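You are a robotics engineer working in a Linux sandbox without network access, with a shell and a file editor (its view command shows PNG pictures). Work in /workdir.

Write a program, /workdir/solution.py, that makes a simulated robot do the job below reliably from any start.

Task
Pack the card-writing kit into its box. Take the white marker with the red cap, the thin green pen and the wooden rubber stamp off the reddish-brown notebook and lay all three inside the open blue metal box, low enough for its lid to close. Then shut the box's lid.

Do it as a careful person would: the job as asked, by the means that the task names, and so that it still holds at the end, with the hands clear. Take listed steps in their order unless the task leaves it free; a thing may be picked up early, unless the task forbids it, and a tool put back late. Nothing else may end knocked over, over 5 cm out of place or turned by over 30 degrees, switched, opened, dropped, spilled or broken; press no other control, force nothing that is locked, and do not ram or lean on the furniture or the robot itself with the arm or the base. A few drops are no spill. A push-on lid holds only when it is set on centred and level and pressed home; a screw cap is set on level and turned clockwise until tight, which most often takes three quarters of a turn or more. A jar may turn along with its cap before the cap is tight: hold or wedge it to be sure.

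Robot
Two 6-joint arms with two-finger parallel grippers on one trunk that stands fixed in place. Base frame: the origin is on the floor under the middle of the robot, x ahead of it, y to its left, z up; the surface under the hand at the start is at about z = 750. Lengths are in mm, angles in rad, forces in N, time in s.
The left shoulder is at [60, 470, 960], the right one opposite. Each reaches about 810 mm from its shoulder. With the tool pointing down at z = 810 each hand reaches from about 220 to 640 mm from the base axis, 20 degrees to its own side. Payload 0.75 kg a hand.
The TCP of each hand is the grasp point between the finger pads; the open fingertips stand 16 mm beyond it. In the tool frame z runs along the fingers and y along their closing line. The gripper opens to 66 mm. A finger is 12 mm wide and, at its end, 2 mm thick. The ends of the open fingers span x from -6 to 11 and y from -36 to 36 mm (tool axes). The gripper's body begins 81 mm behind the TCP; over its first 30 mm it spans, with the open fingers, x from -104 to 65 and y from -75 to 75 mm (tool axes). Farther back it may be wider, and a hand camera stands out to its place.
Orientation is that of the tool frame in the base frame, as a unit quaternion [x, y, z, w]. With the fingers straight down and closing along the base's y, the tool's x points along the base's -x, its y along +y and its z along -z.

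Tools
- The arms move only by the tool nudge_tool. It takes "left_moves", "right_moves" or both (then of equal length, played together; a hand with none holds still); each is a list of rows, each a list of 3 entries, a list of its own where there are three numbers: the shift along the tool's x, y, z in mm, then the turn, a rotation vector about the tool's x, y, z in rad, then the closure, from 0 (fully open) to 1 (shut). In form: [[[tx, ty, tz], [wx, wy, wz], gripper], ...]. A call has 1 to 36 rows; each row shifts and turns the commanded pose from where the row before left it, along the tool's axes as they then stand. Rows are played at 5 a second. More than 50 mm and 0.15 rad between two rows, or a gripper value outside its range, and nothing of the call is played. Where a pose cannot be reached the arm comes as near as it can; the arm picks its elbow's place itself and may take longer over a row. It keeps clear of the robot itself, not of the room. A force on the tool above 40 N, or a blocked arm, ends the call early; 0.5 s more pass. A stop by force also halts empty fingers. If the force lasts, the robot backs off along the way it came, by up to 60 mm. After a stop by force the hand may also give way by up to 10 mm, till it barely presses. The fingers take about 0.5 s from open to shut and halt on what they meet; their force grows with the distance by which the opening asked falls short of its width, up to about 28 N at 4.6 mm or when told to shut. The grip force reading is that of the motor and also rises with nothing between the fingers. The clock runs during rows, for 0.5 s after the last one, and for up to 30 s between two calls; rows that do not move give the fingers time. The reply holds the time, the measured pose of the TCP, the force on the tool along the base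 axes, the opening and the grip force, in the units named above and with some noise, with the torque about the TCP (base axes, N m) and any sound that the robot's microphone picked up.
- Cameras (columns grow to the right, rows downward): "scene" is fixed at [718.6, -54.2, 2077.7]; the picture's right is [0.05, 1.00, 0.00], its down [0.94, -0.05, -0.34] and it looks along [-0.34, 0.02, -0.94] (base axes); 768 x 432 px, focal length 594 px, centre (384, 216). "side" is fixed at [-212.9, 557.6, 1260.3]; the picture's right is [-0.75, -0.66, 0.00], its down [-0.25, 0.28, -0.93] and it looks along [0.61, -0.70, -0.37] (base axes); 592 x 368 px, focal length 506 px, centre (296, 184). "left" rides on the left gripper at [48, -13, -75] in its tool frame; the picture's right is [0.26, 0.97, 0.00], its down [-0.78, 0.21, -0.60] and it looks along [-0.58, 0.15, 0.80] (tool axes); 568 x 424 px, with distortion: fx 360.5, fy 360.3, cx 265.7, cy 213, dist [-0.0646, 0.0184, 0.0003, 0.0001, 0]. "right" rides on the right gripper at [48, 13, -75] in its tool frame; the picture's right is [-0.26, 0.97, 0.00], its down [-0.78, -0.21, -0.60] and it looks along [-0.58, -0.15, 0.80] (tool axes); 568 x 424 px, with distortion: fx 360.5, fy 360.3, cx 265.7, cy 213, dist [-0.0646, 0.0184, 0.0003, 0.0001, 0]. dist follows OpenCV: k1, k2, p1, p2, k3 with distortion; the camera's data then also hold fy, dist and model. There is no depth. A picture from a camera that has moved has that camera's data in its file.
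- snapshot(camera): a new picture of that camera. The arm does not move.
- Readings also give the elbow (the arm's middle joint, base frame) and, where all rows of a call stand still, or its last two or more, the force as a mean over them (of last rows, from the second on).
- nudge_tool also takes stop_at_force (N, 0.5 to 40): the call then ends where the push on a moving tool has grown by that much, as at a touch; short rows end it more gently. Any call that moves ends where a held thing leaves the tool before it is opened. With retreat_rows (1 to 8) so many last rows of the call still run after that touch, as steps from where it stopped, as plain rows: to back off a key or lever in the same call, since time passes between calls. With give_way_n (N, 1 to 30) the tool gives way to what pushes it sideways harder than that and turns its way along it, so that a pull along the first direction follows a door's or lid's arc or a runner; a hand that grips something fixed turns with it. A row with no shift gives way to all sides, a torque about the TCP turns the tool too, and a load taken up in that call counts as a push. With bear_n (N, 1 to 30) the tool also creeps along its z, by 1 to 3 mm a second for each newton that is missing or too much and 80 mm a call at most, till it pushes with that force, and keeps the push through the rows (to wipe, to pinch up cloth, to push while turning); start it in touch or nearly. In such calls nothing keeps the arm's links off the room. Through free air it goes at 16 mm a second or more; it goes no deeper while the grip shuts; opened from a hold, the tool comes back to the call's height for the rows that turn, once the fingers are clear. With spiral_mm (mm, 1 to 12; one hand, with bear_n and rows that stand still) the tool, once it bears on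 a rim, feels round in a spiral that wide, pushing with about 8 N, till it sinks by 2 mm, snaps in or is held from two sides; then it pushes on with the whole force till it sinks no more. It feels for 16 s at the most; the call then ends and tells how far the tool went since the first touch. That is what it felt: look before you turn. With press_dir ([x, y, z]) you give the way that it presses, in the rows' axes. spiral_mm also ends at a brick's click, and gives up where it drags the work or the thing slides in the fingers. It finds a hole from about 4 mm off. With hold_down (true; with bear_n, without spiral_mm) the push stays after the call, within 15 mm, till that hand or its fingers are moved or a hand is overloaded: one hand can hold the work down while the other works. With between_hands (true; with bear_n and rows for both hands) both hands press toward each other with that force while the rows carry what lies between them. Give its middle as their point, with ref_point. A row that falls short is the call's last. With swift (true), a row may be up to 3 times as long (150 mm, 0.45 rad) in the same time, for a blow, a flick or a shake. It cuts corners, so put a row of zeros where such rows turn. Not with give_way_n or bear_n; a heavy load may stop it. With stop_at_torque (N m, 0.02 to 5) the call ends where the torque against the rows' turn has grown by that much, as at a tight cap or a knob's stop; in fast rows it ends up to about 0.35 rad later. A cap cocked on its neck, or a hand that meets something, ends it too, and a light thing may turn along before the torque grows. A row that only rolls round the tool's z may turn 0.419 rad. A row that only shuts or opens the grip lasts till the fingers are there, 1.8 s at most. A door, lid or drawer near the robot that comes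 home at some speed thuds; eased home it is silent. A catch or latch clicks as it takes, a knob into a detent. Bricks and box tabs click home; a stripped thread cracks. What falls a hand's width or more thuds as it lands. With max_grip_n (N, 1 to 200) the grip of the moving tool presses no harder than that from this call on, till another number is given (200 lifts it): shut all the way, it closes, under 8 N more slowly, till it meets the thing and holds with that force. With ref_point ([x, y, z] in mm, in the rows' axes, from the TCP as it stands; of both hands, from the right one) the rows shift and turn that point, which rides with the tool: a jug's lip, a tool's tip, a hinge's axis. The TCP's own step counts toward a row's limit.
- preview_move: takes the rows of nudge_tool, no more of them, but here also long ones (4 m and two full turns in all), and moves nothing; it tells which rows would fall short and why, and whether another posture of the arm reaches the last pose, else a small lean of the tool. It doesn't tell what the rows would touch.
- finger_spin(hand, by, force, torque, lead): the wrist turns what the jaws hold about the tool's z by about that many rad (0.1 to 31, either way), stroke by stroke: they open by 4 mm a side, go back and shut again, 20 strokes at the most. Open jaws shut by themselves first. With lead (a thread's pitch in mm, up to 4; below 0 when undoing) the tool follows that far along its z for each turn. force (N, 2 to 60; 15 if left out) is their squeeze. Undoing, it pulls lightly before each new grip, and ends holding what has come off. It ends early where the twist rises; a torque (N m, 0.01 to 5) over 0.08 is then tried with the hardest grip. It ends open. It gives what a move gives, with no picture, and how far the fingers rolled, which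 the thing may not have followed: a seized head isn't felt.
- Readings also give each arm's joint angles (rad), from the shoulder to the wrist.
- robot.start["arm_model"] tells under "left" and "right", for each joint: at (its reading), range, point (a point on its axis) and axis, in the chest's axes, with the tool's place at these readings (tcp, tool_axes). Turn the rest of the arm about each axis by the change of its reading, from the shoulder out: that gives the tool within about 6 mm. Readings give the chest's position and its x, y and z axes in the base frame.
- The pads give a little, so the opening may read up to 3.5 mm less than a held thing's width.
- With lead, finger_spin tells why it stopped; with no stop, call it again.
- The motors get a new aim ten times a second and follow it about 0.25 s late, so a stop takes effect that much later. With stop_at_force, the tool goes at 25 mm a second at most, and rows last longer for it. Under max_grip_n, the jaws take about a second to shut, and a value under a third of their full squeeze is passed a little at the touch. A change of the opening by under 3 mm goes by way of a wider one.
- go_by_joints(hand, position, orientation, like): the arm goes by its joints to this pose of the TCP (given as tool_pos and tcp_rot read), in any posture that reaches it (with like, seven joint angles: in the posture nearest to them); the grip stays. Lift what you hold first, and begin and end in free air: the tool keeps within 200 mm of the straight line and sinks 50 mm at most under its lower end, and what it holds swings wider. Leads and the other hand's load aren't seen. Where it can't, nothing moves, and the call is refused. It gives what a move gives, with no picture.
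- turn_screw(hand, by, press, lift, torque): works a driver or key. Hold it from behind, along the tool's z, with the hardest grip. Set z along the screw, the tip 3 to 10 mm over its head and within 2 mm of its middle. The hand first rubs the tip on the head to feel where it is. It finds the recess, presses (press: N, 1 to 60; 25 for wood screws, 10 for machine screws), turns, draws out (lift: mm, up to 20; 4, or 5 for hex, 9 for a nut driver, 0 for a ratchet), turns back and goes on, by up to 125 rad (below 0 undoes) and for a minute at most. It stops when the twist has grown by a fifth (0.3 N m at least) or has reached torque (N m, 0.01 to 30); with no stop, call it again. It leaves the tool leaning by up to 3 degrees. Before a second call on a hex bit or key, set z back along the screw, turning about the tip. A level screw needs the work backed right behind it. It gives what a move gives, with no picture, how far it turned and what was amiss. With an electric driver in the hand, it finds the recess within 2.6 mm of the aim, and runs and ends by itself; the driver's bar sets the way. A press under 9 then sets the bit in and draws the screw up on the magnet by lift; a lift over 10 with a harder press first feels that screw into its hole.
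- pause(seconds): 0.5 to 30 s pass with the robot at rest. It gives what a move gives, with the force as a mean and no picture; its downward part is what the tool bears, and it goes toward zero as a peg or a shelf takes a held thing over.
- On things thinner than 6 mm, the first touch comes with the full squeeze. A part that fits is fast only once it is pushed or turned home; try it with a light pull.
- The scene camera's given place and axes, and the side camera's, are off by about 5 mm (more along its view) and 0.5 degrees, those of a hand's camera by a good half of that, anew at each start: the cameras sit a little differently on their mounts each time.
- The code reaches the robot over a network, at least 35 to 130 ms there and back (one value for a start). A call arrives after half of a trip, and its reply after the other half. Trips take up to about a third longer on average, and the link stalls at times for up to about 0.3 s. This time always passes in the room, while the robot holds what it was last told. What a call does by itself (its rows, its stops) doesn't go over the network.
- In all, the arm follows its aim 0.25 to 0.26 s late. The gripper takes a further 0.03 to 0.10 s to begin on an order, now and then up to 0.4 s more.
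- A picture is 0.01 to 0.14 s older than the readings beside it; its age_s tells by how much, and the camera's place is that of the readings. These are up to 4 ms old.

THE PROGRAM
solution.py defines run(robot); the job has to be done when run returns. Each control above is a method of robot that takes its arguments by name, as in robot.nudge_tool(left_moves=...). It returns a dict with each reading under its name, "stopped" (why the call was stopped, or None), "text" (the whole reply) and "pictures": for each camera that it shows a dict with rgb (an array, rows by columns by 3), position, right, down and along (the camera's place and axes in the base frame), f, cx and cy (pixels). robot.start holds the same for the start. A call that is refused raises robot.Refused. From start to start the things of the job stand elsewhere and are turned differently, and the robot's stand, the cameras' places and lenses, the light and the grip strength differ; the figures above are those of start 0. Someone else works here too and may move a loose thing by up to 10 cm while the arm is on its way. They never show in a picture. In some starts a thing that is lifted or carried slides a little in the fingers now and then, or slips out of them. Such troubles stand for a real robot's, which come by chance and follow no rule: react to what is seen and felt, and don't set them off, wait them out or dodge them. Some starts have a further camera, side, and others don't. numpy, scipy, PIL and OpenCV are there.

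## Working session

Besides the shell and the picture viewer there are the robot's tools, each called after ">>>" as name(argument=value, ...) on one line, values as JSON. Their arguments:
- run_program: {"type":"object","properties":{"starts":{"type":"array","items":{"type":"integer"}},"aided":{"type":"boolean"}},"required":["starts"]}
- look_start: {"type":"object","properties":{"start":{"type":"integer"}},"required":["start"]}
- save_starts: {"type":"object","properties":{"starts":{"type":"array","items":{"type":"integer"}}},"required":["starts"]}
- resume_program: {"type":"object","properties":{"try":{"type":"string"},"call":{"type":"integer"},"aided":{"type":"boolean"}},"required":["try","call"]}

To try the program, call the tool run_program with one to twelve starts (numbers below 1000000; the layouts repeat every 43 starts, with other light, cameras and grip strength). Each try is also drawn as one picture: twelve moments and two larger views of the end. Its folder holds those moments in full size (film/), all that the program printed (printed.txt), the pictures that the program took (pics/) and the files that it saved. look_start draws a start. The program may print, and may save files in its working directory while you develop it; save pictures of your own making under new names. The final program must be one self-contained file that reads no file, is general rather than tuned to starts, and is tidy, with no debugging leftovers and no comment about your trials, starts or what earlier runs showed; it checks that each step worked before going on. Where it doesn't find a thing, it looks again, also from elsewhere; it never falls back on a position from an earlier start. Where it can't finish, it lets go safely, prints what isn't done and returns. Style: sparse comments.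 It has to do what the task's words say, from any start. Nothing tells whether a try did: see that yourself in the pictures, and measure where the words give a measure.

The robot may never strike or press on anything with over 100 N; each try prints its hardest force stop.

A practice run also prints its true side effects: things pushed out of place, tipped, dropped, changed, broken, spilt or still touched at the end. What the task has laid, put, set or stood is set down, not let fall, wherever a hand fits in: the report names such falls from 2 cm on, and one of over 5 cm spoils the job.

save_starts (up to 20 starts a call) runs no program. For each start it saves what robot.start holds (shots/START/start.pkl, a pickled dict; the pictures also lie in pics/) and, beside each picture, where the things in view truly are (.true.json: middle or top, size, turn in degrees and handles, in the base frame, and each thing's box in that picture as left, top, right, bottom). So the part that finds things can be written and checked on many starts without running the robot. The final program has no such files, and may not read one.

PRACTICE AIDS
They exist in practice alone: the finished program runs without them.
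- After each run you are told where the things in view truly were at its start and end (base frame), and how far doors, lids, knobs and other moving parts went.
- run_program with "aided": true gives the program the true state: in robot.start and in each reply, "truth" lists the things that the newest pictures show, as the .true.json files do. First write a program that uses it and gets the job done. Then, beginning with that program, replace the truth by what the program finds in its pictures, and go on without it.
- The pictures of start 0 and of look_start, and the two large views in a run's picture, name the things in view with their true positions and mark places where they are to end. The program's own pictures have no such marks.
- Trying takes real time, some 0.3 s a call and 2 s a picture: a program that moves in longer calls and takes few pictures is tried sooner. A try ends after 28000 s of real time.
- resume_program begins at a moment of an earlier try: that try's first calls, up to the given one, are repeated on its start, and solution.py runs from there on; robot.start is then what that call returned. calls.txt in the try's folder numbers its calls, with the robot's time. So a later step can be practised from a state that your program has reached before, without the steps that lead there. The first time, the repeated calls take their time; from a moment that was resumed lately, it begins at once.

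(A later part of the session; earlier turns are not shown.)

```bash
cd /workdir && wc -l src/*.py && cat src/a_geom.py src/b_arm.py
```

```text
  117 src/a_geom.py
  103 src/b_arm.py
  173 src/c_shapes.py
  245 src/d_vision.py
  124 src/e_world.py
  172 src/f_rig.py
  301 src/g_plan.py
  273 src/h_job.py
 1508 total
"""Pack the stamp, the marker and the pen into the cash box, then shut its lid.

Things are found by fitting their shapes to the pictures. Each is carried by one hand where
that hand reaches both ends of the way, and is otherwise passed from hand to hand.
Lengths are in mm; poses are 4x4 matrices in the base frame.
"""
import itertools
from collections import namedtuple
from contextlib import suppress

import cv2
import numpy as np
from scipy.linalg import block_diag
from scipy.ndimage import binary_dilation, binary_erosion, binary_fill_holes, binary_opening
from scipy.spatial import ConvexHull
from scipy.spatial.transform import Rotation

HANDS = ("left", "right")
OTHER = {"left": "right", "right": "left"}
SIDE = {"left": 1.0, "right": -1.0}
UP = np.array([0.0, 0.0, 1.0])
TABLE_Z = 750.0
rad = np.radians


class Trouble(Exception):
    """A step did not work out; look again and try anew."""


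# ---------------------------------------------------------------- poses

def shift(x=0.0, y=0.0, z=0.0):
    x, y, z = np.broadcast_arrays(x, y, z)
    T = np.tile(np.eye(4), x.shape + (1, 1))
    T[..., 0, 3], T[..., 1, 3], T[..., 2, 3] = x, y, z
    return T


def turn(axis, angle):
    i, j = {"x": (1, 2), "y": (2, 0), "z": (0, 1)}[axis]
    T = np.tile(np.eye(4), np.shape(angle) + (1, 1))
    T[..., i, i] = T[..., j, j] = np.cos(angle)
    T[..., j, i] = np.sin(angle)
    T[..., i, j] = -np.sin(angle)
    return T


def pose(R, p):
    T = np.eye(4)
    T[:3, :3], T[:3, 3] = R, p
    return T


def inverse(T):
    out = np.zeros_like(T)
    out[..., :3, :3] = np.swapaxes(T[..., :3, :3], -1, -2)
    out[..., :3, 3:] = -out[..., :3, :3] @ T[..., :3, 3:]
    out[..., 3, 3] = 1
    return out


def carry(T, points):
    return np.asarray(points) @ np.swapaxes(T[..., :3, :3], -1, -2) + T[..., None, :3, 3]


def nudged(T, x):
    """T shifted by x[:3] and turned about its own origin by x[3:], in the outer axes."""
    out = T.copy()
    out[..., :3, :3] = cv2.Rodrigues(np.array(x[3:], float))[0] @ T[..., :3, :3]
    out[..., :3, 3] += x[:3]
    return out


def moved(T, offset):
    return shift(offset[..., 0], offset[..., 1], offset[..., 2]) @ T


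def gap(A, B):
    """The x for which nudged(A, x) is B."""
    w = Rotation.from_matrix(B[:3, :3] @ A[:3, :3].T).as_rotvec()
    return np.r_[B[:3, 3] - A[:3, 3], w]


def line(A, B, step=8.0):
    x = gap(A, B)
    n = int(np.ceil(max(np.linalg.norm(x[:3]) / step, np.linalg.norm(x[3:]) * 200 / step, 1)))
    return np.array([nudged(A, x * k / n) for k in range(n + 1)])


def grid(*ranges):
    return np.array(list(itertools.product(*ranges)), float).T


def ramp(x, zero, one):
    return np.clip((x - zero) / (one - zero), 0, 1)


def norm(v):
    return np.linalg.norm(v, axis=-1)


def differs(A, B, mm, angle):
    x = gap(A, B)
    return norm(x[:3]) > mm or norm(x[3:]) > angle


def loose(mm, angle):
    """The covariance of a pose that is unsure in every way."""
    return np.diag([mm ** 2] * 3 + [angle ** 2] * 3)


def flat(mm, angle):
    """The covariance of a pose that rests on a level floor."""
    return np.diag([mm ** 2, mm ** 2, 0, 0, 0, angle ** 2])


DOWN = turn("y", np.pi)

# ---------------------------------------------------------------- the arms' geometry

UPPER_ARM, FOREARM, HAND_LENGTH, ELBOW_OFFSET = 305.9, 300.0, 200.0, 0.196
JOINT_LOW = np.array([-1.9, -1.2, 0.36, -2.0, 0.35, -2.9])
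JOINT_HIGH = np.array([1.9, 1.17, 2.7, 2.0, 2.12, 2.9])
FULL_OPEN, TIP, PAD_MIDDLE = 66.0, 16.0, 2.5
FINGER_BALLS = 24


def shoulder(hand):
    return np.array([60.0, 470.0 * SIDE[hand], 960.0])


def joint_frames(hand, q):
    base = shift(*shoulder(hand)) @ turn("z", q[..., 0])
    upper = base @ turn("y", q[..., 1] + ELBOW_OFFSET)
    fore = upper @ shift(z=UPPER_ARM) @ turn("y", q[..., 2] - ELBOW_OFFSET)
    roll = fore @ shift(z=FOREARM) @ turn("z", q[..., 3])
    bend = roll @ turn("y", q[..., 4])
    return base, upper, fore, roll, bend, bend @ turn("z", q[..., 5]) @ shift(z=HAND_LENGTH)


def tool_pose(hand, q):
    return joint_frames(hand, q)[-1]


def jacobian(hand, q):
    frames = joint_frames(hand, q)
    axes = np.array([F[:3, k] for F, k in zip(frames, (2, 1, 1, 2, 1, 2))])
    levers = np.array([frames[-1][:3, 3] - F[:3, 3] for F in frames])
    return np.vstack([np.cross(axes, levers).T, axes.T])


def joints_for(hand, T):
    """Elbow-up joint angles for tool poses."""
    d = T[..., :3, 3] - HAND_LENGTH * T[..., :3, 2] - shoulder(hand)
    far = norm(d)
    lean = np.arccos(d[..., 2] / far)
    heading = np.arctan2(d[..., 1], d[..., 0])
    excess = UPPER_ARM ** 2 - FOREARM ** 2
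    upper = lean - np.arccos(np.clip((far ** 2 + excess) / (2 * UPPER_ARM * far), -1, 1))
    fore = lean + np.arccos(np.clip((far ** 2 - excess) / (2 * FOREARM * far), -1, 1))
    M = turn("y", -fore) @ turn("z", -heading) @ T
    return np.stack([heading, upper - ELBOW_OFFSET, fore - upper + ELBOW_OFFSET,
                     np.arctan2(M[..., 1, 2], M[..., 0, 2]), np.arccos(np.clip(M[..., 2, 2], -1, 1)),
                     np.arctan2(M[..., 2, 1], -M[..., 2, 0])], -1)


def leeway(q):
    """How far (rad) the joints stay within their range."""
    return np.minimum(q - JOINT_LOW, JOINT_HIGH - q).min(-1)


def hand_balls(hand, opening):
    """Rows of x, y, z, radius that cover the hand in its own frame, fingers first."""
    finger = [(14, -1, 7, 1.2, 2), (3, -4, 9, 3, 3.5), (-10, -7, 11.5, 5, 5.5),
              (-25, -11, 14, 7.5, 8), (-45, -16, 17, 11, 12), (-65, -12, 13, 11, 12)]
    balls = [(x, s * (opening / 2 + y), z, r)
             for z, x0, x1, y, r in finger for x in (x0, x1) for s in (1, -1)]
    balls += [(x, y, -86, 17) for x in (-13, 14) for y in (-63, -38, -13, 13, 38, 63)]
    balls += [(55, -13 * SIDE[hand], -81, 15), (38, -13 * SIDE[hand], -86, 10)]
    balls += [(x, y, z, 21) for x, z in ((-92, -115), (-70, -124)) for y in (-10, 10)]
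    balls += [(-45, 0, -122, 17), (-5, 0, -115, 31), (0, 0, -150, 36), (0, 0, -178, 35),
              (0, 0, -203, 35)]
    return np.array(balls, float)


def placed(T, balls):
    centres = carry(T, balls[..., :3])
    return np.concatenate([centres, np.broadcast_to(balls[..., 3:], centres.shape[:-1] + (1,))], -1)


def link_balls(hand, q):
    _, upper, fore, _, _, _ = joint_frames(hand, q)
    on_fore = np.array([(0, 0, z, 37 if z > 170 else 30) for z in range(0, 280, 30)], float)
    on_upper = np.array([(0, 0, z, 40) for z in (0, 60, 120, 180, 240)], float)
    return np.concatenate([placed(fore, on_fore), placed(upper, on_upper)], -2)


def ball_gap(A, B):
    """The least distance between two sets of balls."""
    a, b = A[..., :3], B[..., :3]
    square = (a * a).sum(-1)[..., :, None] + (b * b).sum(-1)[..., None, :] - 2 * a @ np.swapaxes(b, -1, -2)
    return (np.sqrt(np.maximum(square, 0)) - A[..., :, None, 3] - B[..., None, :, 3]).min((-1, -2))


def block(T, low, high):
    low, high = np.array(low, float), np.array(high, float)
    return inverse(T @ shift(*(low + high) / 2)), (high - low) / 2


def block_gap(balls, blocks):
    """The least distance between balls (..., n, 4) and any of the blocks."""
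    least = np.full(balls.shape[:-2], 1e3)
    rows = balls.reshape(-1, 4).astype(np.float32).T.copy()
    for T, half in blocks:
        T = T.astype(np.float32)
        d = np.abs(T[:3, :3] @ rows[:3] + T[:3, 3:]) - half.astype(np.float32)[:, None]
        d = np.sqrt((np.maximum(d, 0) ** 2).sum(0)) + np.minimum(d.max(0), 0) - rows[3]
        least = np.minimum(least, d.reshape(balls.shape[:-1]).min(-1))
    return least
```

```bash
cd /workdir && cat src/c_shapes.py src/d_vision.py
```

```text
# ---------------------------------------------------------------- the things' shapes

BLUE, BROWN, RED, WHITE, GREEN, WOOD, DARK, ROBOT, ROBOT_OR_BOX = range(9)
BOX_HALF, BOX_HEIGHT, BOX_FLOOR = np.array([123.6, 82.8]), 53.4, 2.0
BOOK_HALF, BOOK_HEIGHT = np.array([105.0, 75.0]), 14.0
LID_OPEN, LID_REACH, LID_THICK = rad(105), 169.4, 23.6


class Solid:
    """A convex piece of one colour."""

    def __init__(self, colour, corners):
        self.colour, self.corners = colour, np.array(corners, float)
        self.centre = self.corners.mean(0)
        hull = ConvexHull(self.corners)
        self.planes = hull.equations
        self.faces = np.unique(self.planes.round(5), axis=0)
        self.size = np.sort(np.ptp(self.corners, axis=0))
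        self.inradius = -(self.planes[:, :3] @ self.centre + self.planes[:, 3]).max()
        self.edges = np.array([(face[k - 1], face[k - 2], i, j)
                               for i, face in enumerate(hull.simplices)
                               for k, j in enumerate(hull.neighbors[i])
                               if j > i and self.planes[i, :3] @ self.planes[j, :3] < 0.99999])

    def contour(self, eye, step):
        """Points along the silhouette seen from the eye, and their outward normals."""
        facing = self.planes[:, :3] @ eye + self.planes[:, 3] > 0
        edges = self.edges[facing[self.edges[:, 2]] != facing[self.edges[:, 3]]]
        start = self.corners[edges[:, 0]]
        along = self.corners[edges[:, 1]] - start
        lengths = norm(along)
        marks = np.arange(step / 2, lengths.sum(), step)
        k = np.searchsorted(lengths.cumsum(), marks)
        points = start[k] + along[k] * ((lengths.cumsum()[k] - marks) / lengths[k])[:, None]
        normals = np.cross(points - eye, along[k])
        outward = np.sign((normals * (points - self.centre)).sum(1))
        return points, normals * (outward / norm(normals))[:, None]

    def entry(self, eye, points):
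        """At which share of the way to each point the line of sight enters the piece, or inf."""
        slope = (points - eye) @ self.faces[:, :3].T
        t = -(self.faces[:, :3] @ eye + self.faces[:, 3]) / np.where(abs(slope) < 1e-9, 1e-9, slope)
        enter, leave = np.where(slope < 0, t, -1e9).max(1), np.where(slope >= 0, t, 1e9).min(1)
        return np.where((enter < leave) & (leave > 0), enter, np.inf)


def rounded(half, radius, z, y=0.0):
    angles = rad(np.arange(4)[:, None] * 90 + np.array([0, 45, 90]))
    centres = np.array([(1, 1), (-1, 1), (-1, -1), (1, -1)]) * (np.array(half) - radius)
    return [(cx + radius * np.cos(a), y + cy + radius * np.sin(a), z)
            for (cx, cy), corner in zip(centres, angles) for a in corner]


def turned(colour, profile, axis):
    angles = np.arange(14) * 2 * np.pi / 14
    rings = [(r * np.cos(a), r * np.sin(a), at) for at, r in profile for a in angles]
    return Solid(colour, np.roll(rings, 1 if axis == "x" else 0, axis=1))


def lid_frame(angle):
    return shift(0, 86, 54) @ turn("x", -angle)


def box_parts(lid_angle):
    body = rounded(BOX_HALF, 6.4, BOX_HEIGHT) + rounded((117, 77.4), 6.4, 0)
    lid = (rounded((122.7, 82.3), 6.9, -1.2, -87.1) + rounded((122.7, 82.3), 6.9, 19.7, -87.1)
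           + rounded((118.9, 78.5), 6.9, LID_THICK, -87.1))
    return [Solid(BLUE, body), Solid(BLUE, carry(lid_frame(lid_angle), lid))]


class Thing:
    """parts: what is seen of it; it is searched for by the first of them, its keys. rests: its poses on a
    level floor. step: the spacing of its outline's points."""

    covers = ()  # pieces that only hide the parts

    def __init__(self, name, parts, step, rests, keys=1):
        self.name, self.step, self.rests, self.parts, self.keys = name, step, rests, parts, parts[:keys]
        self.pose = None

    @property
    def toppled(self):
        return self.pose is not None and self.pose[2, 2] < 0.9

    def spans(self, points, half):
        """Which points lie over the rectangle of these half sizes about the thing's origin."""
        if self.pose is None:
            return np.zeros(len(points), bool)
        return (abs(carry(inverse(self.pose), points)[..., :2]) < half).all(-1)


def open_fingers():
    levels = ((15, (-1.9, 8.1), (33, 33.5)), (-26, (-10.3, 16.9), (33, 49.7)))
    return Thing("fingers", [Solid(ROBOT, [(x, side * y, z) for z, xs, ys in levels for x in xs for y in ys])
                             for side in (1, -1)], 1.5, [])


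Grip = namedtuple("Grip", "pose width cost")


def from_above(tilt, flip, depth):
    """The tool's pose with the origin between its pads, depth beyond the TCP."""
    return turn("y", rad(tilt)) @ DOWN @ turn("z", rad(flip)) @ shift(x=-PAD_MIDDLE, z=-depth)


class Rod(Thing):
    """A pen along its x axis. picks: grips where it lies. takes: grips beside another hand's,
    from which the hand's camera sees the coloured part."""

    def __init__(self, name, parts, half, radius):
        super().__init__(name, parts, 4, [shift(z=radius)], len(parts) - 1)
        self.balls = np.array([(x, 0, 0, radius) for x in np.linspace(radius - half, half - radius, 13)])
        self.lying = [(shift(z=radius) @ turn("x", rad(roll)), abs(roll) / 6) for roll in (0, -12, 12, -24, 24)]
        self.picks, self.takes = [], []
        for at, tilt, flip in itertools.product((0, -15, 15, -30, 30), (0, -15, 15, -30, 30), (0, 180)):
            depth = TIP - (radius - 6 * abs(np.sin(rad(tilt)))) / np.cos(rad(tilt))
            self.picks.append(Grip(shift(at) @ from_above(tilt, flip, depth), 2 * radius,
                                   abs(tilt) / 4 + abs(at) / 15))
        for at, tilt, flip, roll in itertools.product((-45, -32, 32, 45), (0, -15, 15), (0, 180),
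                                                      (-105, -85, 85, 105)):
            take = turn("x", rad(roll)) @ shift(at) @ from_above(tilt, flip, 5)
            if carry(inverse(take), [parts[0].centre])[0, 0] < 15:
                self.takes.append(Grip(take, 2 * radius, abs(tilt) / 8 + abs(at) / 15))

    def regarded(self, grip):
        """The same grip, with the rod's frame rolled so that the tool comes from above."""
        return turn("x", -np.arctan2(grip[1, 2], -grip[2, 2])) @ grip

    def at_rest(self, T):
        return shift(*T[:3, 3]) @ turn("z", np.arctan2(T[1, 0], T[0, 0]))


class Stamp(Thing):
    """Its origin is under the rubber, x runs along the base and z toward the knob."""

    covers = [Solid(DARK, rounded((30, 14), 1, 0) + rounded((30, 14), 1, 4.8))]

    def __init__(self):
        base = sum((rounded((31 - inset, 15 - inset), 1.5, z)
                    for inset, z in ((1.3, 5), (0, 6.3), (0, 16.7), (1.3, 18))), [])
        knob = [(33.5, 6.5), (57, 15.2), (62, 16.1), (67, 15.7), (72, 13.5), (76, 7.6), (78, 1.5)]
        parts = [turned(WOOD, knob, "z"), Solid(WOOD, base), turned(WOOD, [(18, 10.2), knob[0]], "z")]
        self.lying = [(shift(z=15.5) @ turn("x", rad(roll)) @ shift(z=-39), 0) for roll in (-90, 90)]
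        rests = [np.eye(4), self.lying[0][0], shift(z=34.8) @ turn("y", rad(108))]
        super().__init__("stamp", parts, 4, rests, 2)
        self.balls = np.array([(x, y, 9, 10) for x in (-22, -7, 7, 22) for y in (-6, 6)]
                              + [(0, 0, 25, 8), (0, 0, 35, 7), (0, 0, 47, 11), (0, 0, 62, 16)])
        self.picks, self.takes = [], []
        for yaw, tilt, roll, flip in itertools.product((0, 90), (0, -15, 15, -30, 30), (0, -15, 15), (0, 180)):
            knob = shift(z=63) @ turn("z", rad(yaw)) @ turn("x", rad(roll)) @ from_above(tilt, flip, 5)
            self.picks.append(Grip(knob, 31, abs(tilt) / 5 + abs(roll) / 4 + yaw / 20))
        for side, tilt, flip in itertools.product((0, 90, 180, 270), (0, -14, 14, 28, 42), (0, 180)):
            across = turn("z", rad(side)) @ turn("x", rad(90)) @ turn("z", rad(90))
            self.picks.append(Grip(shift(z=35) @ across @ from_above(tilt, flip, 4), 15, abs(tilt) / 8))
            self.takes.append(Grip(shift(z=62) @ across @ from_above(tilt, flip, 6), 31, 4 + abs(tilt) / 8))
        for end, side, tilt, flip in itertools.product((-1, 1), (-90, 90), (0, -14, 14, 28), (0, 180)):
            across = shift(23 * end, 0, 9) @ turn("x", rad(side)) @ from_above(tilt * end, flip, 9)
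            self.takes.append(Grip(across, 18, abs(tilt) / 8))
        self.picks += self.takes

    def regarded(self, grip):
        return grip

    def at_rest(self, T):
        return T


def make_items():
    marker = [turned(RED, [(-68, 6.9), (-64.5, 9.1), (-20.6, 9.4)], "x"),
              turned(WHITE, [(-18.6, 8.5), (60, 8.5)], "x"), turned(RED, [(60, 9), (68, 8.5)], "x")]
    pen = [turned(GREEN, [(-19.4, 5), (60, 4.85), (62.7, 3.7)], "x"), turned(DARK, [(-54, 4.6), (-19.4, 5.2)], "x")]
    return [Rod("marker", marker, 68, 9.2), Rod("pen", pen, 71, 5.2), Stamp()]

# ---------------------------------------------------------------- pictures

RANDOM = np.random.default_rng(0)


def colour_maps(rgb):
    """For each colour of the things, how well each pixel has it (0 to 1)."""
    soft = cv2.GaussianBlur(rgb.astype(np.float32), (0, 0), 0.6)
    log = np.log(soft + 8)
    red, blue, value = log[..., 0] - log[..., 1], log[..., 2] - log[..., 1], soft.max(2)
    pale = (abs(red - 0.03) < 0.2) & (abs(blue) < 0.16) & (value > 110)
    if pale.mean() > 0.01:
        grey = pale & (value <= max(245, np.percentile(value[pale], 5)))
        red, blue = red - np.median(red[grey]), blue - np.median(blue[grey])
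        value = value / np.percentile(value[pale], 70)
    else:
        value = value / 220
    strength, hue = np.hypot(red, blue), np.degrees(np.arctan2(blue, red))

    def band(low, high, blur, weak, strong):
        return (ramp(hue, low - blur, low + blur) * ramp(hue, high + blur, high - blur)
                * ramp(strength, weak, strong))

    maps = np.zeros((9,) + value.shape, np.float32)
    maps[BLUE] = band(80, 155, 8, 0.1, 0.25)
    maps[RED] = band(-12, 20, 4, 0.25, 0.4) * ramp(blue + 0.3 * red, 0.09, 0.15)
    maps[BROWN] = band(-30, 8, 4, 0.12, 0.25) * (1 - maps[RED])
    maps[WHITE] = ramp(strength, 0.2, 0.1) * ramp(value, 0.35, 0.48)
    maps[GREEN] = band(-170, -100, 10, 0.1, 0.25)
    maps[WOOD] = band(-80, -36, 5, 0.18, 0.35)
    maps[DARK] = ramp(strength, 0.3, 0.18) * ramp(value, 0.45, 0.33)
    # The stamp's label and highlights count as wood: narrow colourless strips beside it, and holes in it.
    wood, plain = maps[WOOD] > 0.25, maps[WHITE] + maps[DARK] > 0.3
    strips = binary_opening(plain & ~binary_opening(plain, np.ones((9, 9))), np.ones((3, 3)))
    solid = binary_erosion(binary_fill_holes(wood | strips & binary_dilation(wood, iterations=6)))
    maps[WOOD, solid], maps[DARK, solid] = 1, 0
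    return maps


def camera_pose(picture):
    u, _, v = np.linalg.svd(np.array([picture["right"], picture["down"], picture["along"]], float).T)
    return pose(u @ v, picture["position"])


def motions(x, pivot):
    """Transforms that shift by x[:, :3] and turn by x[:, 3:] about the pivot."""
    T = shift(*(pivot + x[:, :3]).T)
    T[:, :3, :3] = Rotation.from_rotvec(x[:, 3:]).as_matrix()
    return T @ shift(*-pivot)


class View:
    """A picture, the place of its camera, and what in it is hidden by the robot or the box."""

    def __init__(self, picture, box, robot_balls=np.zeros((0, 4))):
        self.rgb, self.box = picture["rgb"].astype(np.float32), box
        self.size = np.array(self.rgb.shape[1::-1])
        self.focal = np.array([picture["f"], picture.get("fy", picture["f"])])
        self.middle = np.array([picture["cx"], picture["cy"]]) - 0.5
        self.dist = np.array(picture.get("dist", np.zeros(5)), float)
        self.pose = camera_pose(picture)
        self.maps = colour_maps(self.rgb)
        self.maps[ROBOT] = self.maps[DARK]
        radii = (robot_balls[:, 3] + 6) / self.mm_per_pixel(robot_balls[:, :3])
        for (u, v), radius in zip(self.project(robot_balls[:, :3]), radii):
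            cv2.circle(self.maps[ROBOT], (round(u), round(v)), round(radius), 1.0, -1)
        self.maps[ROBOT] *= 1 - self.maps[:WHITE].max(0)
        self.maps[ROBOT_OR_BOX] = np.maximum(self.maps[ROBOT], self.maps[BLUE])

    def mm_per_pixel(self, points):
        return norm(points - self.pose[:3, 3]) / self.focal[0]

    def project(self, points, moves=np.eye(4)):
        p = carry(inverse(self.pose) @ moves, points)
        xy = np.clip(p[..., :2] / np.maximum(p[..., 2:], 1), -1.5, 1.5)
        if self.dist.any():
            r2 = xy[..., :1] ** 2 + xy[..., 1:] ** 2
            xy = xy * (1 + r2 * (self.dist[0] + self.dist[1] * r2))
        return xy * self.focal + self.middle

    def on_level(self, pixels, z):
        xy = cv2.undistortPoints(((pixels - self.middle) / self.focal)[:, None], np.eye(3), self.dist)
        rays = np.c_[xy[:, 0], np.ones(len(xy))] @ self.pose[:3, :3].T
        eye = self.pose[:3, 3]
        return eye + rays * ((z - eye[2]) / np.minimum(rays[:, 2], -1e-3))[:, None]

    def read(self, pixels, colours, veils):
        """How well these pixels have the colours, and how far they are veiled or off the picture."""
        u, v = np.rint(pixels[..., 0]).astype(int), np.rint(pixels[..., 1]).astype(int)
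        within = (u >= 0) & (u < self.size[0]) & (v >= 0) & (v < self.size[1])
        at, flat_maps = (v * self.size[0] + u) * within, self.maps.ravel()
        shade, veil = (flat_maps[at + (k * self.size.prod()).astype(int)] for k in (colours, veils))
        return shade * within, np.where(within, veil, 1)

    def sees_into_box(self, points):
        eye, to_box = self.pose[:3, 3], inverse(self.box.pose)
        at_rim = eye + (points - eye) * (eye[2] - TABLE_Z - BOX_HEIGHT) / (eye[2] - points[:, 2:])
        past_lid = self.box.parts[1].entry(carry(to_box, [eye])[0], carry(to_box, points)) > 1
        return self.box.spans(at_rim, BOX_HALF) & past_lid

    def outline(self, thing, T):
        """Rows of point, outward normal, colour, veil and inradius along the outline of a thing at T."""
        eye = carry(inverse(T), self.pose[None, :3, 3])[0]
        aloft = thing is self.box or T[2, 3] > TABLE_Z + BOX_HEIGHT
        inside = not aloft and self.box.spans(T[None, :3, 3], BOX_HALF)[0]
        rows = []
        for part in thing.parts:
            points, normals = part.contour(eye, thing.step)
            clear = np.ones(len(points), bool)
            for other in thing.parts:
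                if other is not part:
                    limit = np.inf if other.colour == part.colour else 0.95
                    clear &= other.entry(eye, points + normals * thing.step ** 2 / 8) >= limit
            for cover in thing.covers:
                clear &= cover.entry(eye, points - 3 * normals) > 1
            if inside:
                clear &= self.sees_into_box(carry(T, points))
            kind = np.tile([part.colour, ROBOT if aloft or inside else ROBOT_OR_BOX, part.inradius], (len(points), 1))
            rows.append(np.c_[carry(T, points), normals @ T[:3, :3].T, kind][clear])
        return np.concatenate(rows)

    def evidence(self, outline, moves=np.eye(4), blur=1, strict=False):
        """How many outline points have their colour inside but not outside, and how many are in sight.
        If strict, being part of a larger patch counts against them."""
        points, normals, (colours, veils, inradius) = outline[:, :3], outline[:, 3:6], outline[:, 6:].T
        reach = np.maximum(np.resize([2, 7, 4, 11], len(points)) * blur, 1.3 * self.mm_per_pixel(points))
        inside, outside = points - normals * np.minimum(reach, inradius)[:, None], points + normals * reach[:, None]
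        inner, veil_in = self.read(self.project(inside, moves), colours, veils)
        outer, veil_out = self.read(self.project(outside, moves), colours, veils)
        seen = 1 - np.where(colours >= DARK, veil_out, veil_in * (1 - outer))
        spill = strict * (colours != WHITE) * inner * outer
        return ((inner - outer - spill) * seen).sum(-1), seen.sum(-1)

    def merit(self, outline, moves=np.eye(4), blur=1):
        hits, seen = self.evidence(outline, moves, blur)
        return hits - 0.25 * seen

    def match(self, thing, T, strict=False):
        """The share of the outline in sight that matches, and the share that is in sight."""
        outline = self.outline(thing, T)
        hits, seen = self.evidence(outline, strict=strict)
        return hits / max(seen, 5), seen / max(len(outline), 1)

    def climb(self, outline, pivot, spread, count=400, blur=1):
        """The motion about the pivot, drawn from the covariance spread, that suits the outline best."""
        best, doubt = np.zeros(6), np.linalg.pinv(spread)
        for scale in (1, 0.5, 0.25, 0.12):
            trials = best + RANDOM.multivariate_normal(np.zeros(6), spread * scale ** 2, count)
            trials[0] = best
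            merit = self.merit(outline, motions(trials, pivot), max(1, blur * scale))
            best = trials[np.argmax(merit - 0.3 * ((trials @ doubt) * trials).sum(1))]
        return motions(best[None], pivot)[0]

    def settle(self, thing, T):
        """The best resting pose near T."""
        size = max(1.0, thing.parts[0].size[1] / 50)
        for spread, blur in ((flat(5 * size, rad(7)), size), (flat(2, rad(2)), 1)):
            T = self.climb(self.outline(thing, T), T[:3, 3], spread, 120, blur) @ T
        return T

    def guesses(self, thing, key, floor_at, allowed):
        """Likely resting poses, from the patches that have the colour of the part key."""
        count, labels = cv2.connectedComponents((self.maps[key.colour] > 0.5).astype(np.uint8))
        v, u = np.nonzero(labels)
        if not len(u):
            return []
        pixels, labels = np.c_[u, v].astype(float), labels[v, u]
        spots = self.on_level(pixels, TABLE_Z + 20)
        area, blur = key.size[1:].prod(), max(1.0, key.size[1] / 50)
        shares = np.bincount(labels, self.mm_per_pixel(spots) ** 2 * allowed(spots), count) / area
        found = []
        for label in np.argsort(abs(np.log(shares + 1e-9)))[:4]:
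            if not 0.07 < shares[label] < 6:
                continue
            seeds = RANDOM.choice(pixels[labels == label], int(70 * blur))
            floor = floor_at(self.on_level(seeds, TABLE_Z + 20).mean(0))
            for rest in thing.rests:
                centre = carry(rest, [key.centre])[0]
                spots = self.on_level(seeds, floor + centre[2])
                middle = spots.mean(0)
                moves = shift(*((spots - middle + RANDOM.normal(0, key.size[1] / 8, spots.shape))[:, :2]).T)
                row = []
                for yaw in rad(np.arange(0, 360, 12)):
                    T = shift(*middle) @ turn("z", yaw) @ shift(*-centre) @ rest
                    merit = self.merit(self.outline(thing, T), moves, blur)
                    row.append((merit.max(), moves[merit.argmax()] @ T))
                found += [row[k - 1] for k in range(len(row)) if row[k - 2][0] < row[k - 1][0] >= row[k][0]]
        return [T for _, T in sorted(found, key=lambda pair: -pair[0])[:6]]

    def edges(self, outline, reach):
        """Look along the normals for the true edge: usable points, their pixels and directions."""
        points, normals = outline[:, :3], outline[:, 3:6]
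        pixels = self.project(points)
        if not len(points):
            return points, pixels, pixels
        along = self.project(points + np.cross(normals, self.pose[:3, 3] - points) / 1000) - pixels
        across = along[:, ::-1] * [1, -1] / np.maximum(norm(along), 1e-9)[:, None]
        across *= np.sign((across * (self.project(points + 0.1 * normals) - pixels)).sum(1))[:, None]
        steps = np.arange(-reach - 5, reach + 6)
        samples = (pixels[:, None] + across[:, None] * steps[:, None]).astype(np.float32)
        shade, veil = self.read(samples, outline[:, 6:7], outline[:, 7:8])
        at = np.arange(5, len(steps) - 5)
        score = sum(shade[:, at - k] - np.maximum(shade, veil)[:, at + k] for k in (2, 3, 4, 5)) / 4
        score += 0.1 * (shade[:, at - 1] - shade[:, at + 1]) - 0.1 * abs(steps[at]) / reach
        best = at[score.argmax(1)]
        rgb = cv2.remap(self.rgb, samples[..., 0], samples[..., 1], cv2.INTER_LINEAR)
        rgb = rgb[np.arange(len(rgb))[:, None], best[:, None] + np.arange(-4, 5)]
        inner, outer = rgb[:, :2].mean(1, keepdims=True), rgb[:, -2:].mean(1, keepdims=True)
        share = ((rgb[:, 2:-2] - outer) * (inner - outer)).sum(2) / (((inner - outer) ** 2).sum(2) + 1e-6)
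        offset = steps[best] - 2.5 + np.clip(share, -0.2, 1.2).sum(1)
        good = (score.max(1) > 0.65) & (outline[:, 6] != DARK)
        return points[good], (pixels + across * offset[:, None])[good], across[good]

    def fit(self, things, spreads, carrier=None):
        """Fit the things' poses to their edges. A camera that rides on a hand is fitted too: carrier
        gives that hand's pose, expected pose and spread; its new pose and spread are returned."""
        hand, expected, spread = carrier or (self.pose, self.pose, np.zeros((6, 6)))
        mount = inverse(hand) @ self.pose
        poses = [hand] + [thing.pose for thing in things]
        priors = [expected] + poses[1:]
        stiffness = block_diag(*[np.linalg.inv(s + 1e-12 * np.eye(6)) for s in [spread] + spreads])
        for reach in (14, 9, 5, 4):
            found = [self.edges(self.outline(thing, thing.pose), reach) for thing in things]
            found = [(carry(inverse(thing.pose), f[0]),) + f[1:] for thing, f in zip(things, found)]
            for _ in range(3):
                matrix = stiffness.copy()
                pull = stiffness @ np.concatenate([gap(a, b) for a, b in zip(priors, poses)])
                for k, (local, pixels, across) in enumerate(found, 1):
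                    points = carry(poses[k], local)
                    here = self.project(points)
                    miss = ((here - pixels) * across).sum(1)
                    slope = np.stack([((self.project(points + d) - here) * across).sum(1) * 100
                                      for d in 0.01 * np.eye(3)], 1)
                    J = np.zeros((len(points), len(pull)))
                    for j, sign in ((0, -1), (k, 1)):
                        J[:, 6 * j:6 * j + 6] = sign * np.c_[slope, np.cross(points - poses[j][:3, 3], slope)]
                    weight = 0.2 / ((reach / 4) ** 2 + miss ** 2)
                    matrix += J.T @ (J * weight[:, None])
                    pull += J.T @ (weight * miss)
                poses = [nudged(T, x) for T, x in zip(poses, -np.linalg.solve(matrix, pull).reshape(-1, 6))]
                self.pose = poses[0] @ mount
            for thing, T in zip(things, poses[1:]):
                thing.pose = T
        return poses[0], np.linalg.inv(matrix)[:6, :6]
```

```bash
cd /workdir && cat src/e_world.py src/f_rig.py
```

```text
# ---------------------------------------------------------------- what lies where

class World:
    def __init__(self):
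        self.lid_angle = LID_OPEN
        self.box = Thing("box", box_parts(self.lid_angle), 8, [np.eye(4)])
        corners = rounded(BOOK_HALF, 1, 0) + rounded(BOOK_HALF, 1, BOOK_HEIGHT)
        self.notebook = Thing("notebook", [Solid(BROWN, corners)], 8, [np.eye(4)])
        self.items = make_items()
        self.held, self.last_seen = set(), {}
        self.keep_out = []

    def known(self):
        return [t for t in [self.box, self.notebook] + self.items if t.pose is not None and t not in self.held]

    def floor_at(self, point):
        if self.box.spans([point], BOX_HALF)[0]:
            return TABLE_Z + BOX_FLOOR
        return TABLE_Z + BOOK_HEIGHT * self.notebook.spans([point], BOOK_HALF)[0]

    def in_box(self, item, T):
        balls = placed(T, item.balls)
        return self.box.spans(balls[:, :3], BOX_HALF).all() and balls[:, 2:].sum(1).max() < TABLE_Z + BOX_HEIGHT

    def packed(self, thing):
        return thing in self.items and thing in self.known() and self.in_box(thing, thing.pose)

    def blocks(self, lid=True):
        """What the arms keep clear of, but for the floor and the loose items."""
        (a, b), h, T = BOX_HALF, BOX_HEIGHT, self.box.pose
        blocks = [block(np.eye(4), (-300, -620, 0), (168, 620, 835))] + self.keep_out
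        if T is not None:
            blocks += [block(T, (-a, -b, 0), (a, 4 - b, h)), block(T, (-a, b - 4, 0), (a, b + 4, h)),
                       block(T, (-a, -b, 0), (5 - a, b, h)), block(T, (a - 5, -b, 0), (a, b, h))]
            blocks += [block(T @ lid_frame(self.lid_angle), (-a, -176, -1), (a, 0, 27))] * lid
        return blocks

    def fence(self):
        """Other things stand around the work, so the room beyond and beside the notebook is left alone."""
        corners = carry(self.notebook.pose, self.notebook.parts[0].corners)
        low, high = corners.min(0), corners.max(0)
        self.keep_out = [block(np.eye(4), (high[0] + 60, low[1], 0), (1500, 1000, 1100)),
                         block(np.eye(4), (190, high[1] + 150, 0), (1500, 1000, 900))]

    def search_area(self, thing, radius):
        def allowed(points):
            near = norm(points[:, :2] - self.last_seen.get(thing, (400, 0, 0))[:2]) < radius
            return near & (points[:, 0] > 170) & (block_gap(np.c_[points, 0 * near][:, None], self.keep_out) > -20)
        return allowed

    def locate(self, view, thing, radius):
        """Confirm the thing where it was, or find it anew. False if this view doesn't show it."""
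        hidden, packed, share, options = False, self.packed(thing), 0, []
        if thing.pose is not None:
            hidden = view.match(thing, thing.pose)[1] < 0.25
            if not hidden:
                options.append(view.settle(thing, thing.pose))
                share = view.match(thing, options[0])[0]
        # A toppled stamp may show its label in place of its base, and then matches only in part.
        best, found = 0, options[0] if share > (0.4 if thing.toppled else 0.72) else None
        if found is None:
            floor_at = self.floor_at if thing in self.items else lambda point: TABLE_Z
            for key in thing.keys:
                guesses = view.guesses(thing, key, floor_at, self.search_area(thing, radius))
                options += [view.settle(thing, T) for T in guesses]
            for T in options:
                share, in_sight = view.match(thing, T, strict=thing in self.items)
                stayed = thing.pose is not None and not differs(thing.pose, T, 12, rad(15))
                merit = (share - 0.4 + 0.1 * stayed) * np.sqrt(in_sight)
                needed = 0.33 if hidden or (packed and not self.in_box(thing, T)) else 0.12
                if merit > max(best, needed) and in_sight > (0.2 if stayed else 0.45):
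                    best, found = merit, T
        if found is not None:
            thing.pose, self.last_seen[thing] = found, found[:3, 3]
        elif thing in self.items and not hidden and not packed:
            thing.pose = None
        return found is not None

    def gauge_lid(self, view):
        merits = {}
        for angle in rad([105, 90, 75, 60, 45, 25, 0]):
            self.box.parts = box_parts(angle)
            share, in_sight = view.match(self.box, view.settle(self.box, self.box.pose))
            merits[angle] = share + 0.05 * (angle == self.lid_angle)
        angle = max(merits, key=merits.get)
        if merits[angle] > 0.7:
            self.lid_angle = angle
        self.box.parts = box_parts(self.lid_angle)

    def survey(self, view, radius):
        """Update everything from a picture of the fixed camera."""
        riders = {item: inverse(self.box.pose) @ item.pose for item in self.items if self.packed(item)}
        for thing in (self.box, self.notebook):
            if self.locate(view, thing, 450):
                view.fit([thing], [flat(5, rad(3))])
        for item, place in riders.items():
            item.pose = self.box.pose @ place
        if self.notebook.pose is not None and not self.keep_out:
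            self.fence()
            self.last_seen.update({item: self.notebook.pose[:3, 3] for item in self.items})
        for item in self.items:
            if item not in self.held:
                self.locate(view, item, radius)

    def align(self, view, expected, spread, wanted):
        """The true pose and spread of the hand whose camera took this view, or None if too little
        of the known things is in it. The wanted things are looked for anew."""
        start, back = view.pose, None
        outlines = [view.outline(thing, thing.pose) for thing in self.known()]
        if outlines:
            outline = np.concatenate(outlines)
            back = inverse(view.climb(outline, expected[:3, 3], spread + loose(3, rad(0.4)), 800, 2))
            view.pose = back @ start
            hits, seen = view.evidence(outline)
            if hits < 12 or hits < 0.4 * seen:
                view.pose, back = start, None
        for thing in wanted:
            self.locate(view, thing, 250)
        if back is None:
            return None
        things = [thing for thing in self.known() if view.match(thing, thing.pose)[0] > 0.5]
        spreads = [flat(3, rad(3)) if thing in self.items else flat(1.5, rad(0.7)) for thing in things]
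        return view.fit(things, spreads, (back @ expected, expected, spread))

# ---------------------------------------------------------------- driving the arms

JOINT_DOUBT = rad([1.3, 1.1, 0.8, 2.8, 1.6, 1.6])


def aim_range(q):
    """The lowest and highest aim at which the joints stay at q, by their friction and the shoulder's load."""
    load = 0.76 * np.sin(q[1] + ELBOW_OFFSET) + 0.45 * np.sin(q[1] + q[2])
    friction = rad([0.17, 0.5 + 0.65 * load, 0.5, 0.2, 0.28, 0.28])
    middle = q + rad([0, 0.9 - 1.6 * load, 0, 0, 0, 0])
    return middle - friction, middle + friction


class Arm:
    """The joints truly stand off their readings by bias[:6], and bias[6:] nudges the pose that follows
    into the fixed camera's frame; the hand's camera measures both. aim is the commanded posture."""

    def __init__(self, hand, start):
        self.hand, self.opening = hand, FULL_OPEN
        self.load, self.grip = None, None
        self.read(start)
        self.aim = self.q
        # The joints' errors turn the hand more than they shift it.
        doubt, J = np.diag(JOINT_DOUBT ** 2), jacobian(hand, self.q)[:3]
        doubt -= doubt @ J.T @ np.linalg.solve(J @ doubt @ J.T + 36 * np.eye(3), J @ doubt)
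        self.bias, self.doubt = np.zeros(12), block_diag(doubt, flat(10, rad(0.5)) + loose(3, rad(0.3)))
        self.mount = inverse(self.reading) @ camera_pose(start["pictures"][hand])
        self.seat_camera(start["pictures"][hand])

    def seat_camera(self, picture):
        """The open fingers in the picture show how the camera truly sits on the hand."""
        fingers, spread = open_fingers(), loose(3, rad(0.3))
        view = View(picture, fingers)
        view.pose = self.mount
        fingers.pose = view.climb(view.outline(fingers, np.eye(4)), np.zeros(3), spread)
        view.fit([fingers], [spread])
        share, in_sight = view.match(fingers, fingers.pose)
        if share > 0.8 and in_sight > 0.3:
            self.mount = inverse(fingers.pose) @ self.mount

    def read(self, reply):
        self.reading = pose(Rotation.from_quat(reply[self.hand + "_tcp_rot"]).as_matrix(),
                            reply[self.hand + "_tool_pos"])
        self.q = joints_for(self.hand, self.reading)
        self.width = reply[self.hand + "_grip_width"]

    @property
    def pose(self):
        return self.pose_at(self.q)

    @property
    def load_pose(self):
        return self.pose @ inverse(self.grip.pose)

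    def pose_at(self, q):
        return nudged(tool_pose(self.hand, q + self.bias[:6]), self.bias[6:])

    def joints(self, T):
        return joints_for(self.hand, nudged(T, -self.bias[6:])) - self.bias[:6]

    def balls(self, q, opening):
        links = link_balls(self.hand, q + self.bias[:6]) + np.r_[self.bias[6:9], 0]
        return np.concatenate([placed(self.pose_at(q), hand_balls(self.hand, opening)), links], -2)

    def learn(self, measure):
        """A Kalman step; measure turns the expected pose and its spread into better ones, or None."""
        self.doubt[6:, 6:] += loose(1.2, rad(0.2))
        H = np.c_[jacobian(self.hand, self.q + self.bias[:6]), np.eye(6)]
        spread = H @ self.doubt @ H.T
        fitted = measure(self.pose, spread)
        if fitted:
            gain = self.doubt @ H.T @ np.linalg.inv(spread)
            self.bias = self.bias + gain @ gap(self.pose, fitted[0])
            self.doubt = self.doubt - gain @ (spread - fitted[1]) @ gain.T
        return bool(fitted)


class Rig:
    def __init__(self, robot):
        self.robot = robot
        self.arms = {hand: Arm(hand, robot.start) for hand in HANDS}

    def other(self, arm):
        return self.arms[OTHER[arm.hand]]

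    def play(self, arm, aims):
        poses = tool_pose(arm.hand, np.vstack([arm.aim, aims]))
        steps = inverse(poses[:-1]) @ poses[1:]
        turns = Rotation.from_matrix(steps[:, :3, :3]).as_rotvec()
        closure = float(np.clip(1 - arm.opening / FULL_OPEN, 0, 1))
        rows = [[step[:3, 3].round(3).tolist(), w.round(6).tolist(), closure] for step, w in zip(steps, turns)]
        for first in range(0, len(rows), 36):
            try:
                reply = self.robot.nudge_tool(**{arm.hand + "_moves": rows[first:first + 36]})
            except self.robot.Refused as refusal:
                arm.aim = arm.q
                raise Trouble(f"a move was refused: {refusal}") from None
            for each in self.arms.values():
                each.read(reply)
            if reply["stopped"]:
                arm.aim = arm.q
                raise Trouble(f"the {arm.hand} arm stopped: {reply['stopped']}")
        arm.aim = aims[-1]
        if arm.load and arm.width < 3:
            raise Trouble(f"the {arm.load.name} slipped out")

    def follow(self, arm, path, speed, most=np.inf):
        """Lead the joints along a fine path, speed mm a row at the most. Ending more than most mm
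        off means that the hand has met something."""
        aims = [arm.aim]
        for before, q in zip(np.vstack([arm.q, path]), path):
            aims.append(np.clip(aims[-1] + 9 * (q - before), *aim_range(q)))
        aims = np.array(aims)
        poses = tool_pose(arm.hand, aims)
        turns = Rotation.from_matrix((inverse(poses[:-1]) @ poses[1:])[:, :3, :3]).magnitude()
        way = np.r_[0, np.maximum(norm(np.diff(poses[:, :3, 3], axis=0)), 300 * turns).cumsum()]
        rows = int(np.ceil(way[-1] / speed)) + 2
        pace = np.minimum(np.minimum(np.arange(1, rows + 1), np.arange(rows, 0, -1)), 3).cumsum()
        marks = way[-1] * np.r_[pace, pace[-1]] / pace[-1]
        self.play(arm, np.stack([np.interp(marks, way, joint) for joint in aims.T], 1))
        if differs(arm.reading, tool_pose(arm.hand, path[-1]), most, np.inf):
            raise Trouble(f"the {arm.hand} hand has met something")
        arm.aim = np.clip(arm.aim - path[-1] + arm.q, *aim_range(arm.q))

    def glide(self, arm, goals, speed=14, most=np.inf):
        """Take the tool along straight lines through the goals."""
        corners = [arm.pose] + list(goals)
        path = arm.joints(np.concatenate([line(a, b)[1:] for a, b in zip(corners, corners[1:])]))
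        if leeway(path).min() < -0.08 or abs(np.diff(np.vstack([arm.q, path]), axis=0)).max() > 0.5:
            raise Trouble(f"the {arm.hand} arm doesn't reach there")
        self.follow(arm, path, speed, most)

    def approach(self, arm, goals):
        """Go from goal to goal, each stage making up for the last one's error, and never push."""
        for goal in goals:
            self.glide(arm, [goal], 9, 9)

    def raise_aim(self, arm, mm):
        """Returns how far the hand followed."""
        before, aim = arm.reading[2, 3], joints_for(arm.hand, moved(tool_pose(arm.hand, arm.aim), mm * UP))
        self.play(arm, np.array([aim, aim]))
        return arm.reading[2, 3] - before

    def feel_down(self, arm, most):
        """Step down until the hand stalls, then up until it just comes free.
        Returns the height at which it stalled, or None if nothing was met."""
        lag = 0.0
        for _ in range(int(np.ceil(most / 3)) + 2):
            lost = 3 + self.raise_aim(arm, -3)
            lag = lag + lost if lost > 0.9 else 0.0
            if lag > 3.6 and lost > 2:
                height, risen = arm.pose[2, 3], self.raise_aim(arm, lag + 3)
                for _ in range(8):
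                    if risen > 0.8:
                        break
                    risen += self.raise_aim(arm, 2)
                return height
        return None

    def set_opening(self, arm, opening):
        arm.opening = min(opening, FULL_OPEN)
        self.play(arm, np.array([arm.aim] * 3))

    def view(self, camera, box):
        picture = self.robot.snapshot(camera=camera)["pictures"][camera]
        if camera in HANDS:
            arm = self.arms[camera]
            view = View(picture, box)
            view.pose = arm.pose @ arm.mount
            return view
        return View(picture, box, np.concatenate([arm.balls(arm.q, arm.width) for arm in self.arms.values()]))
```

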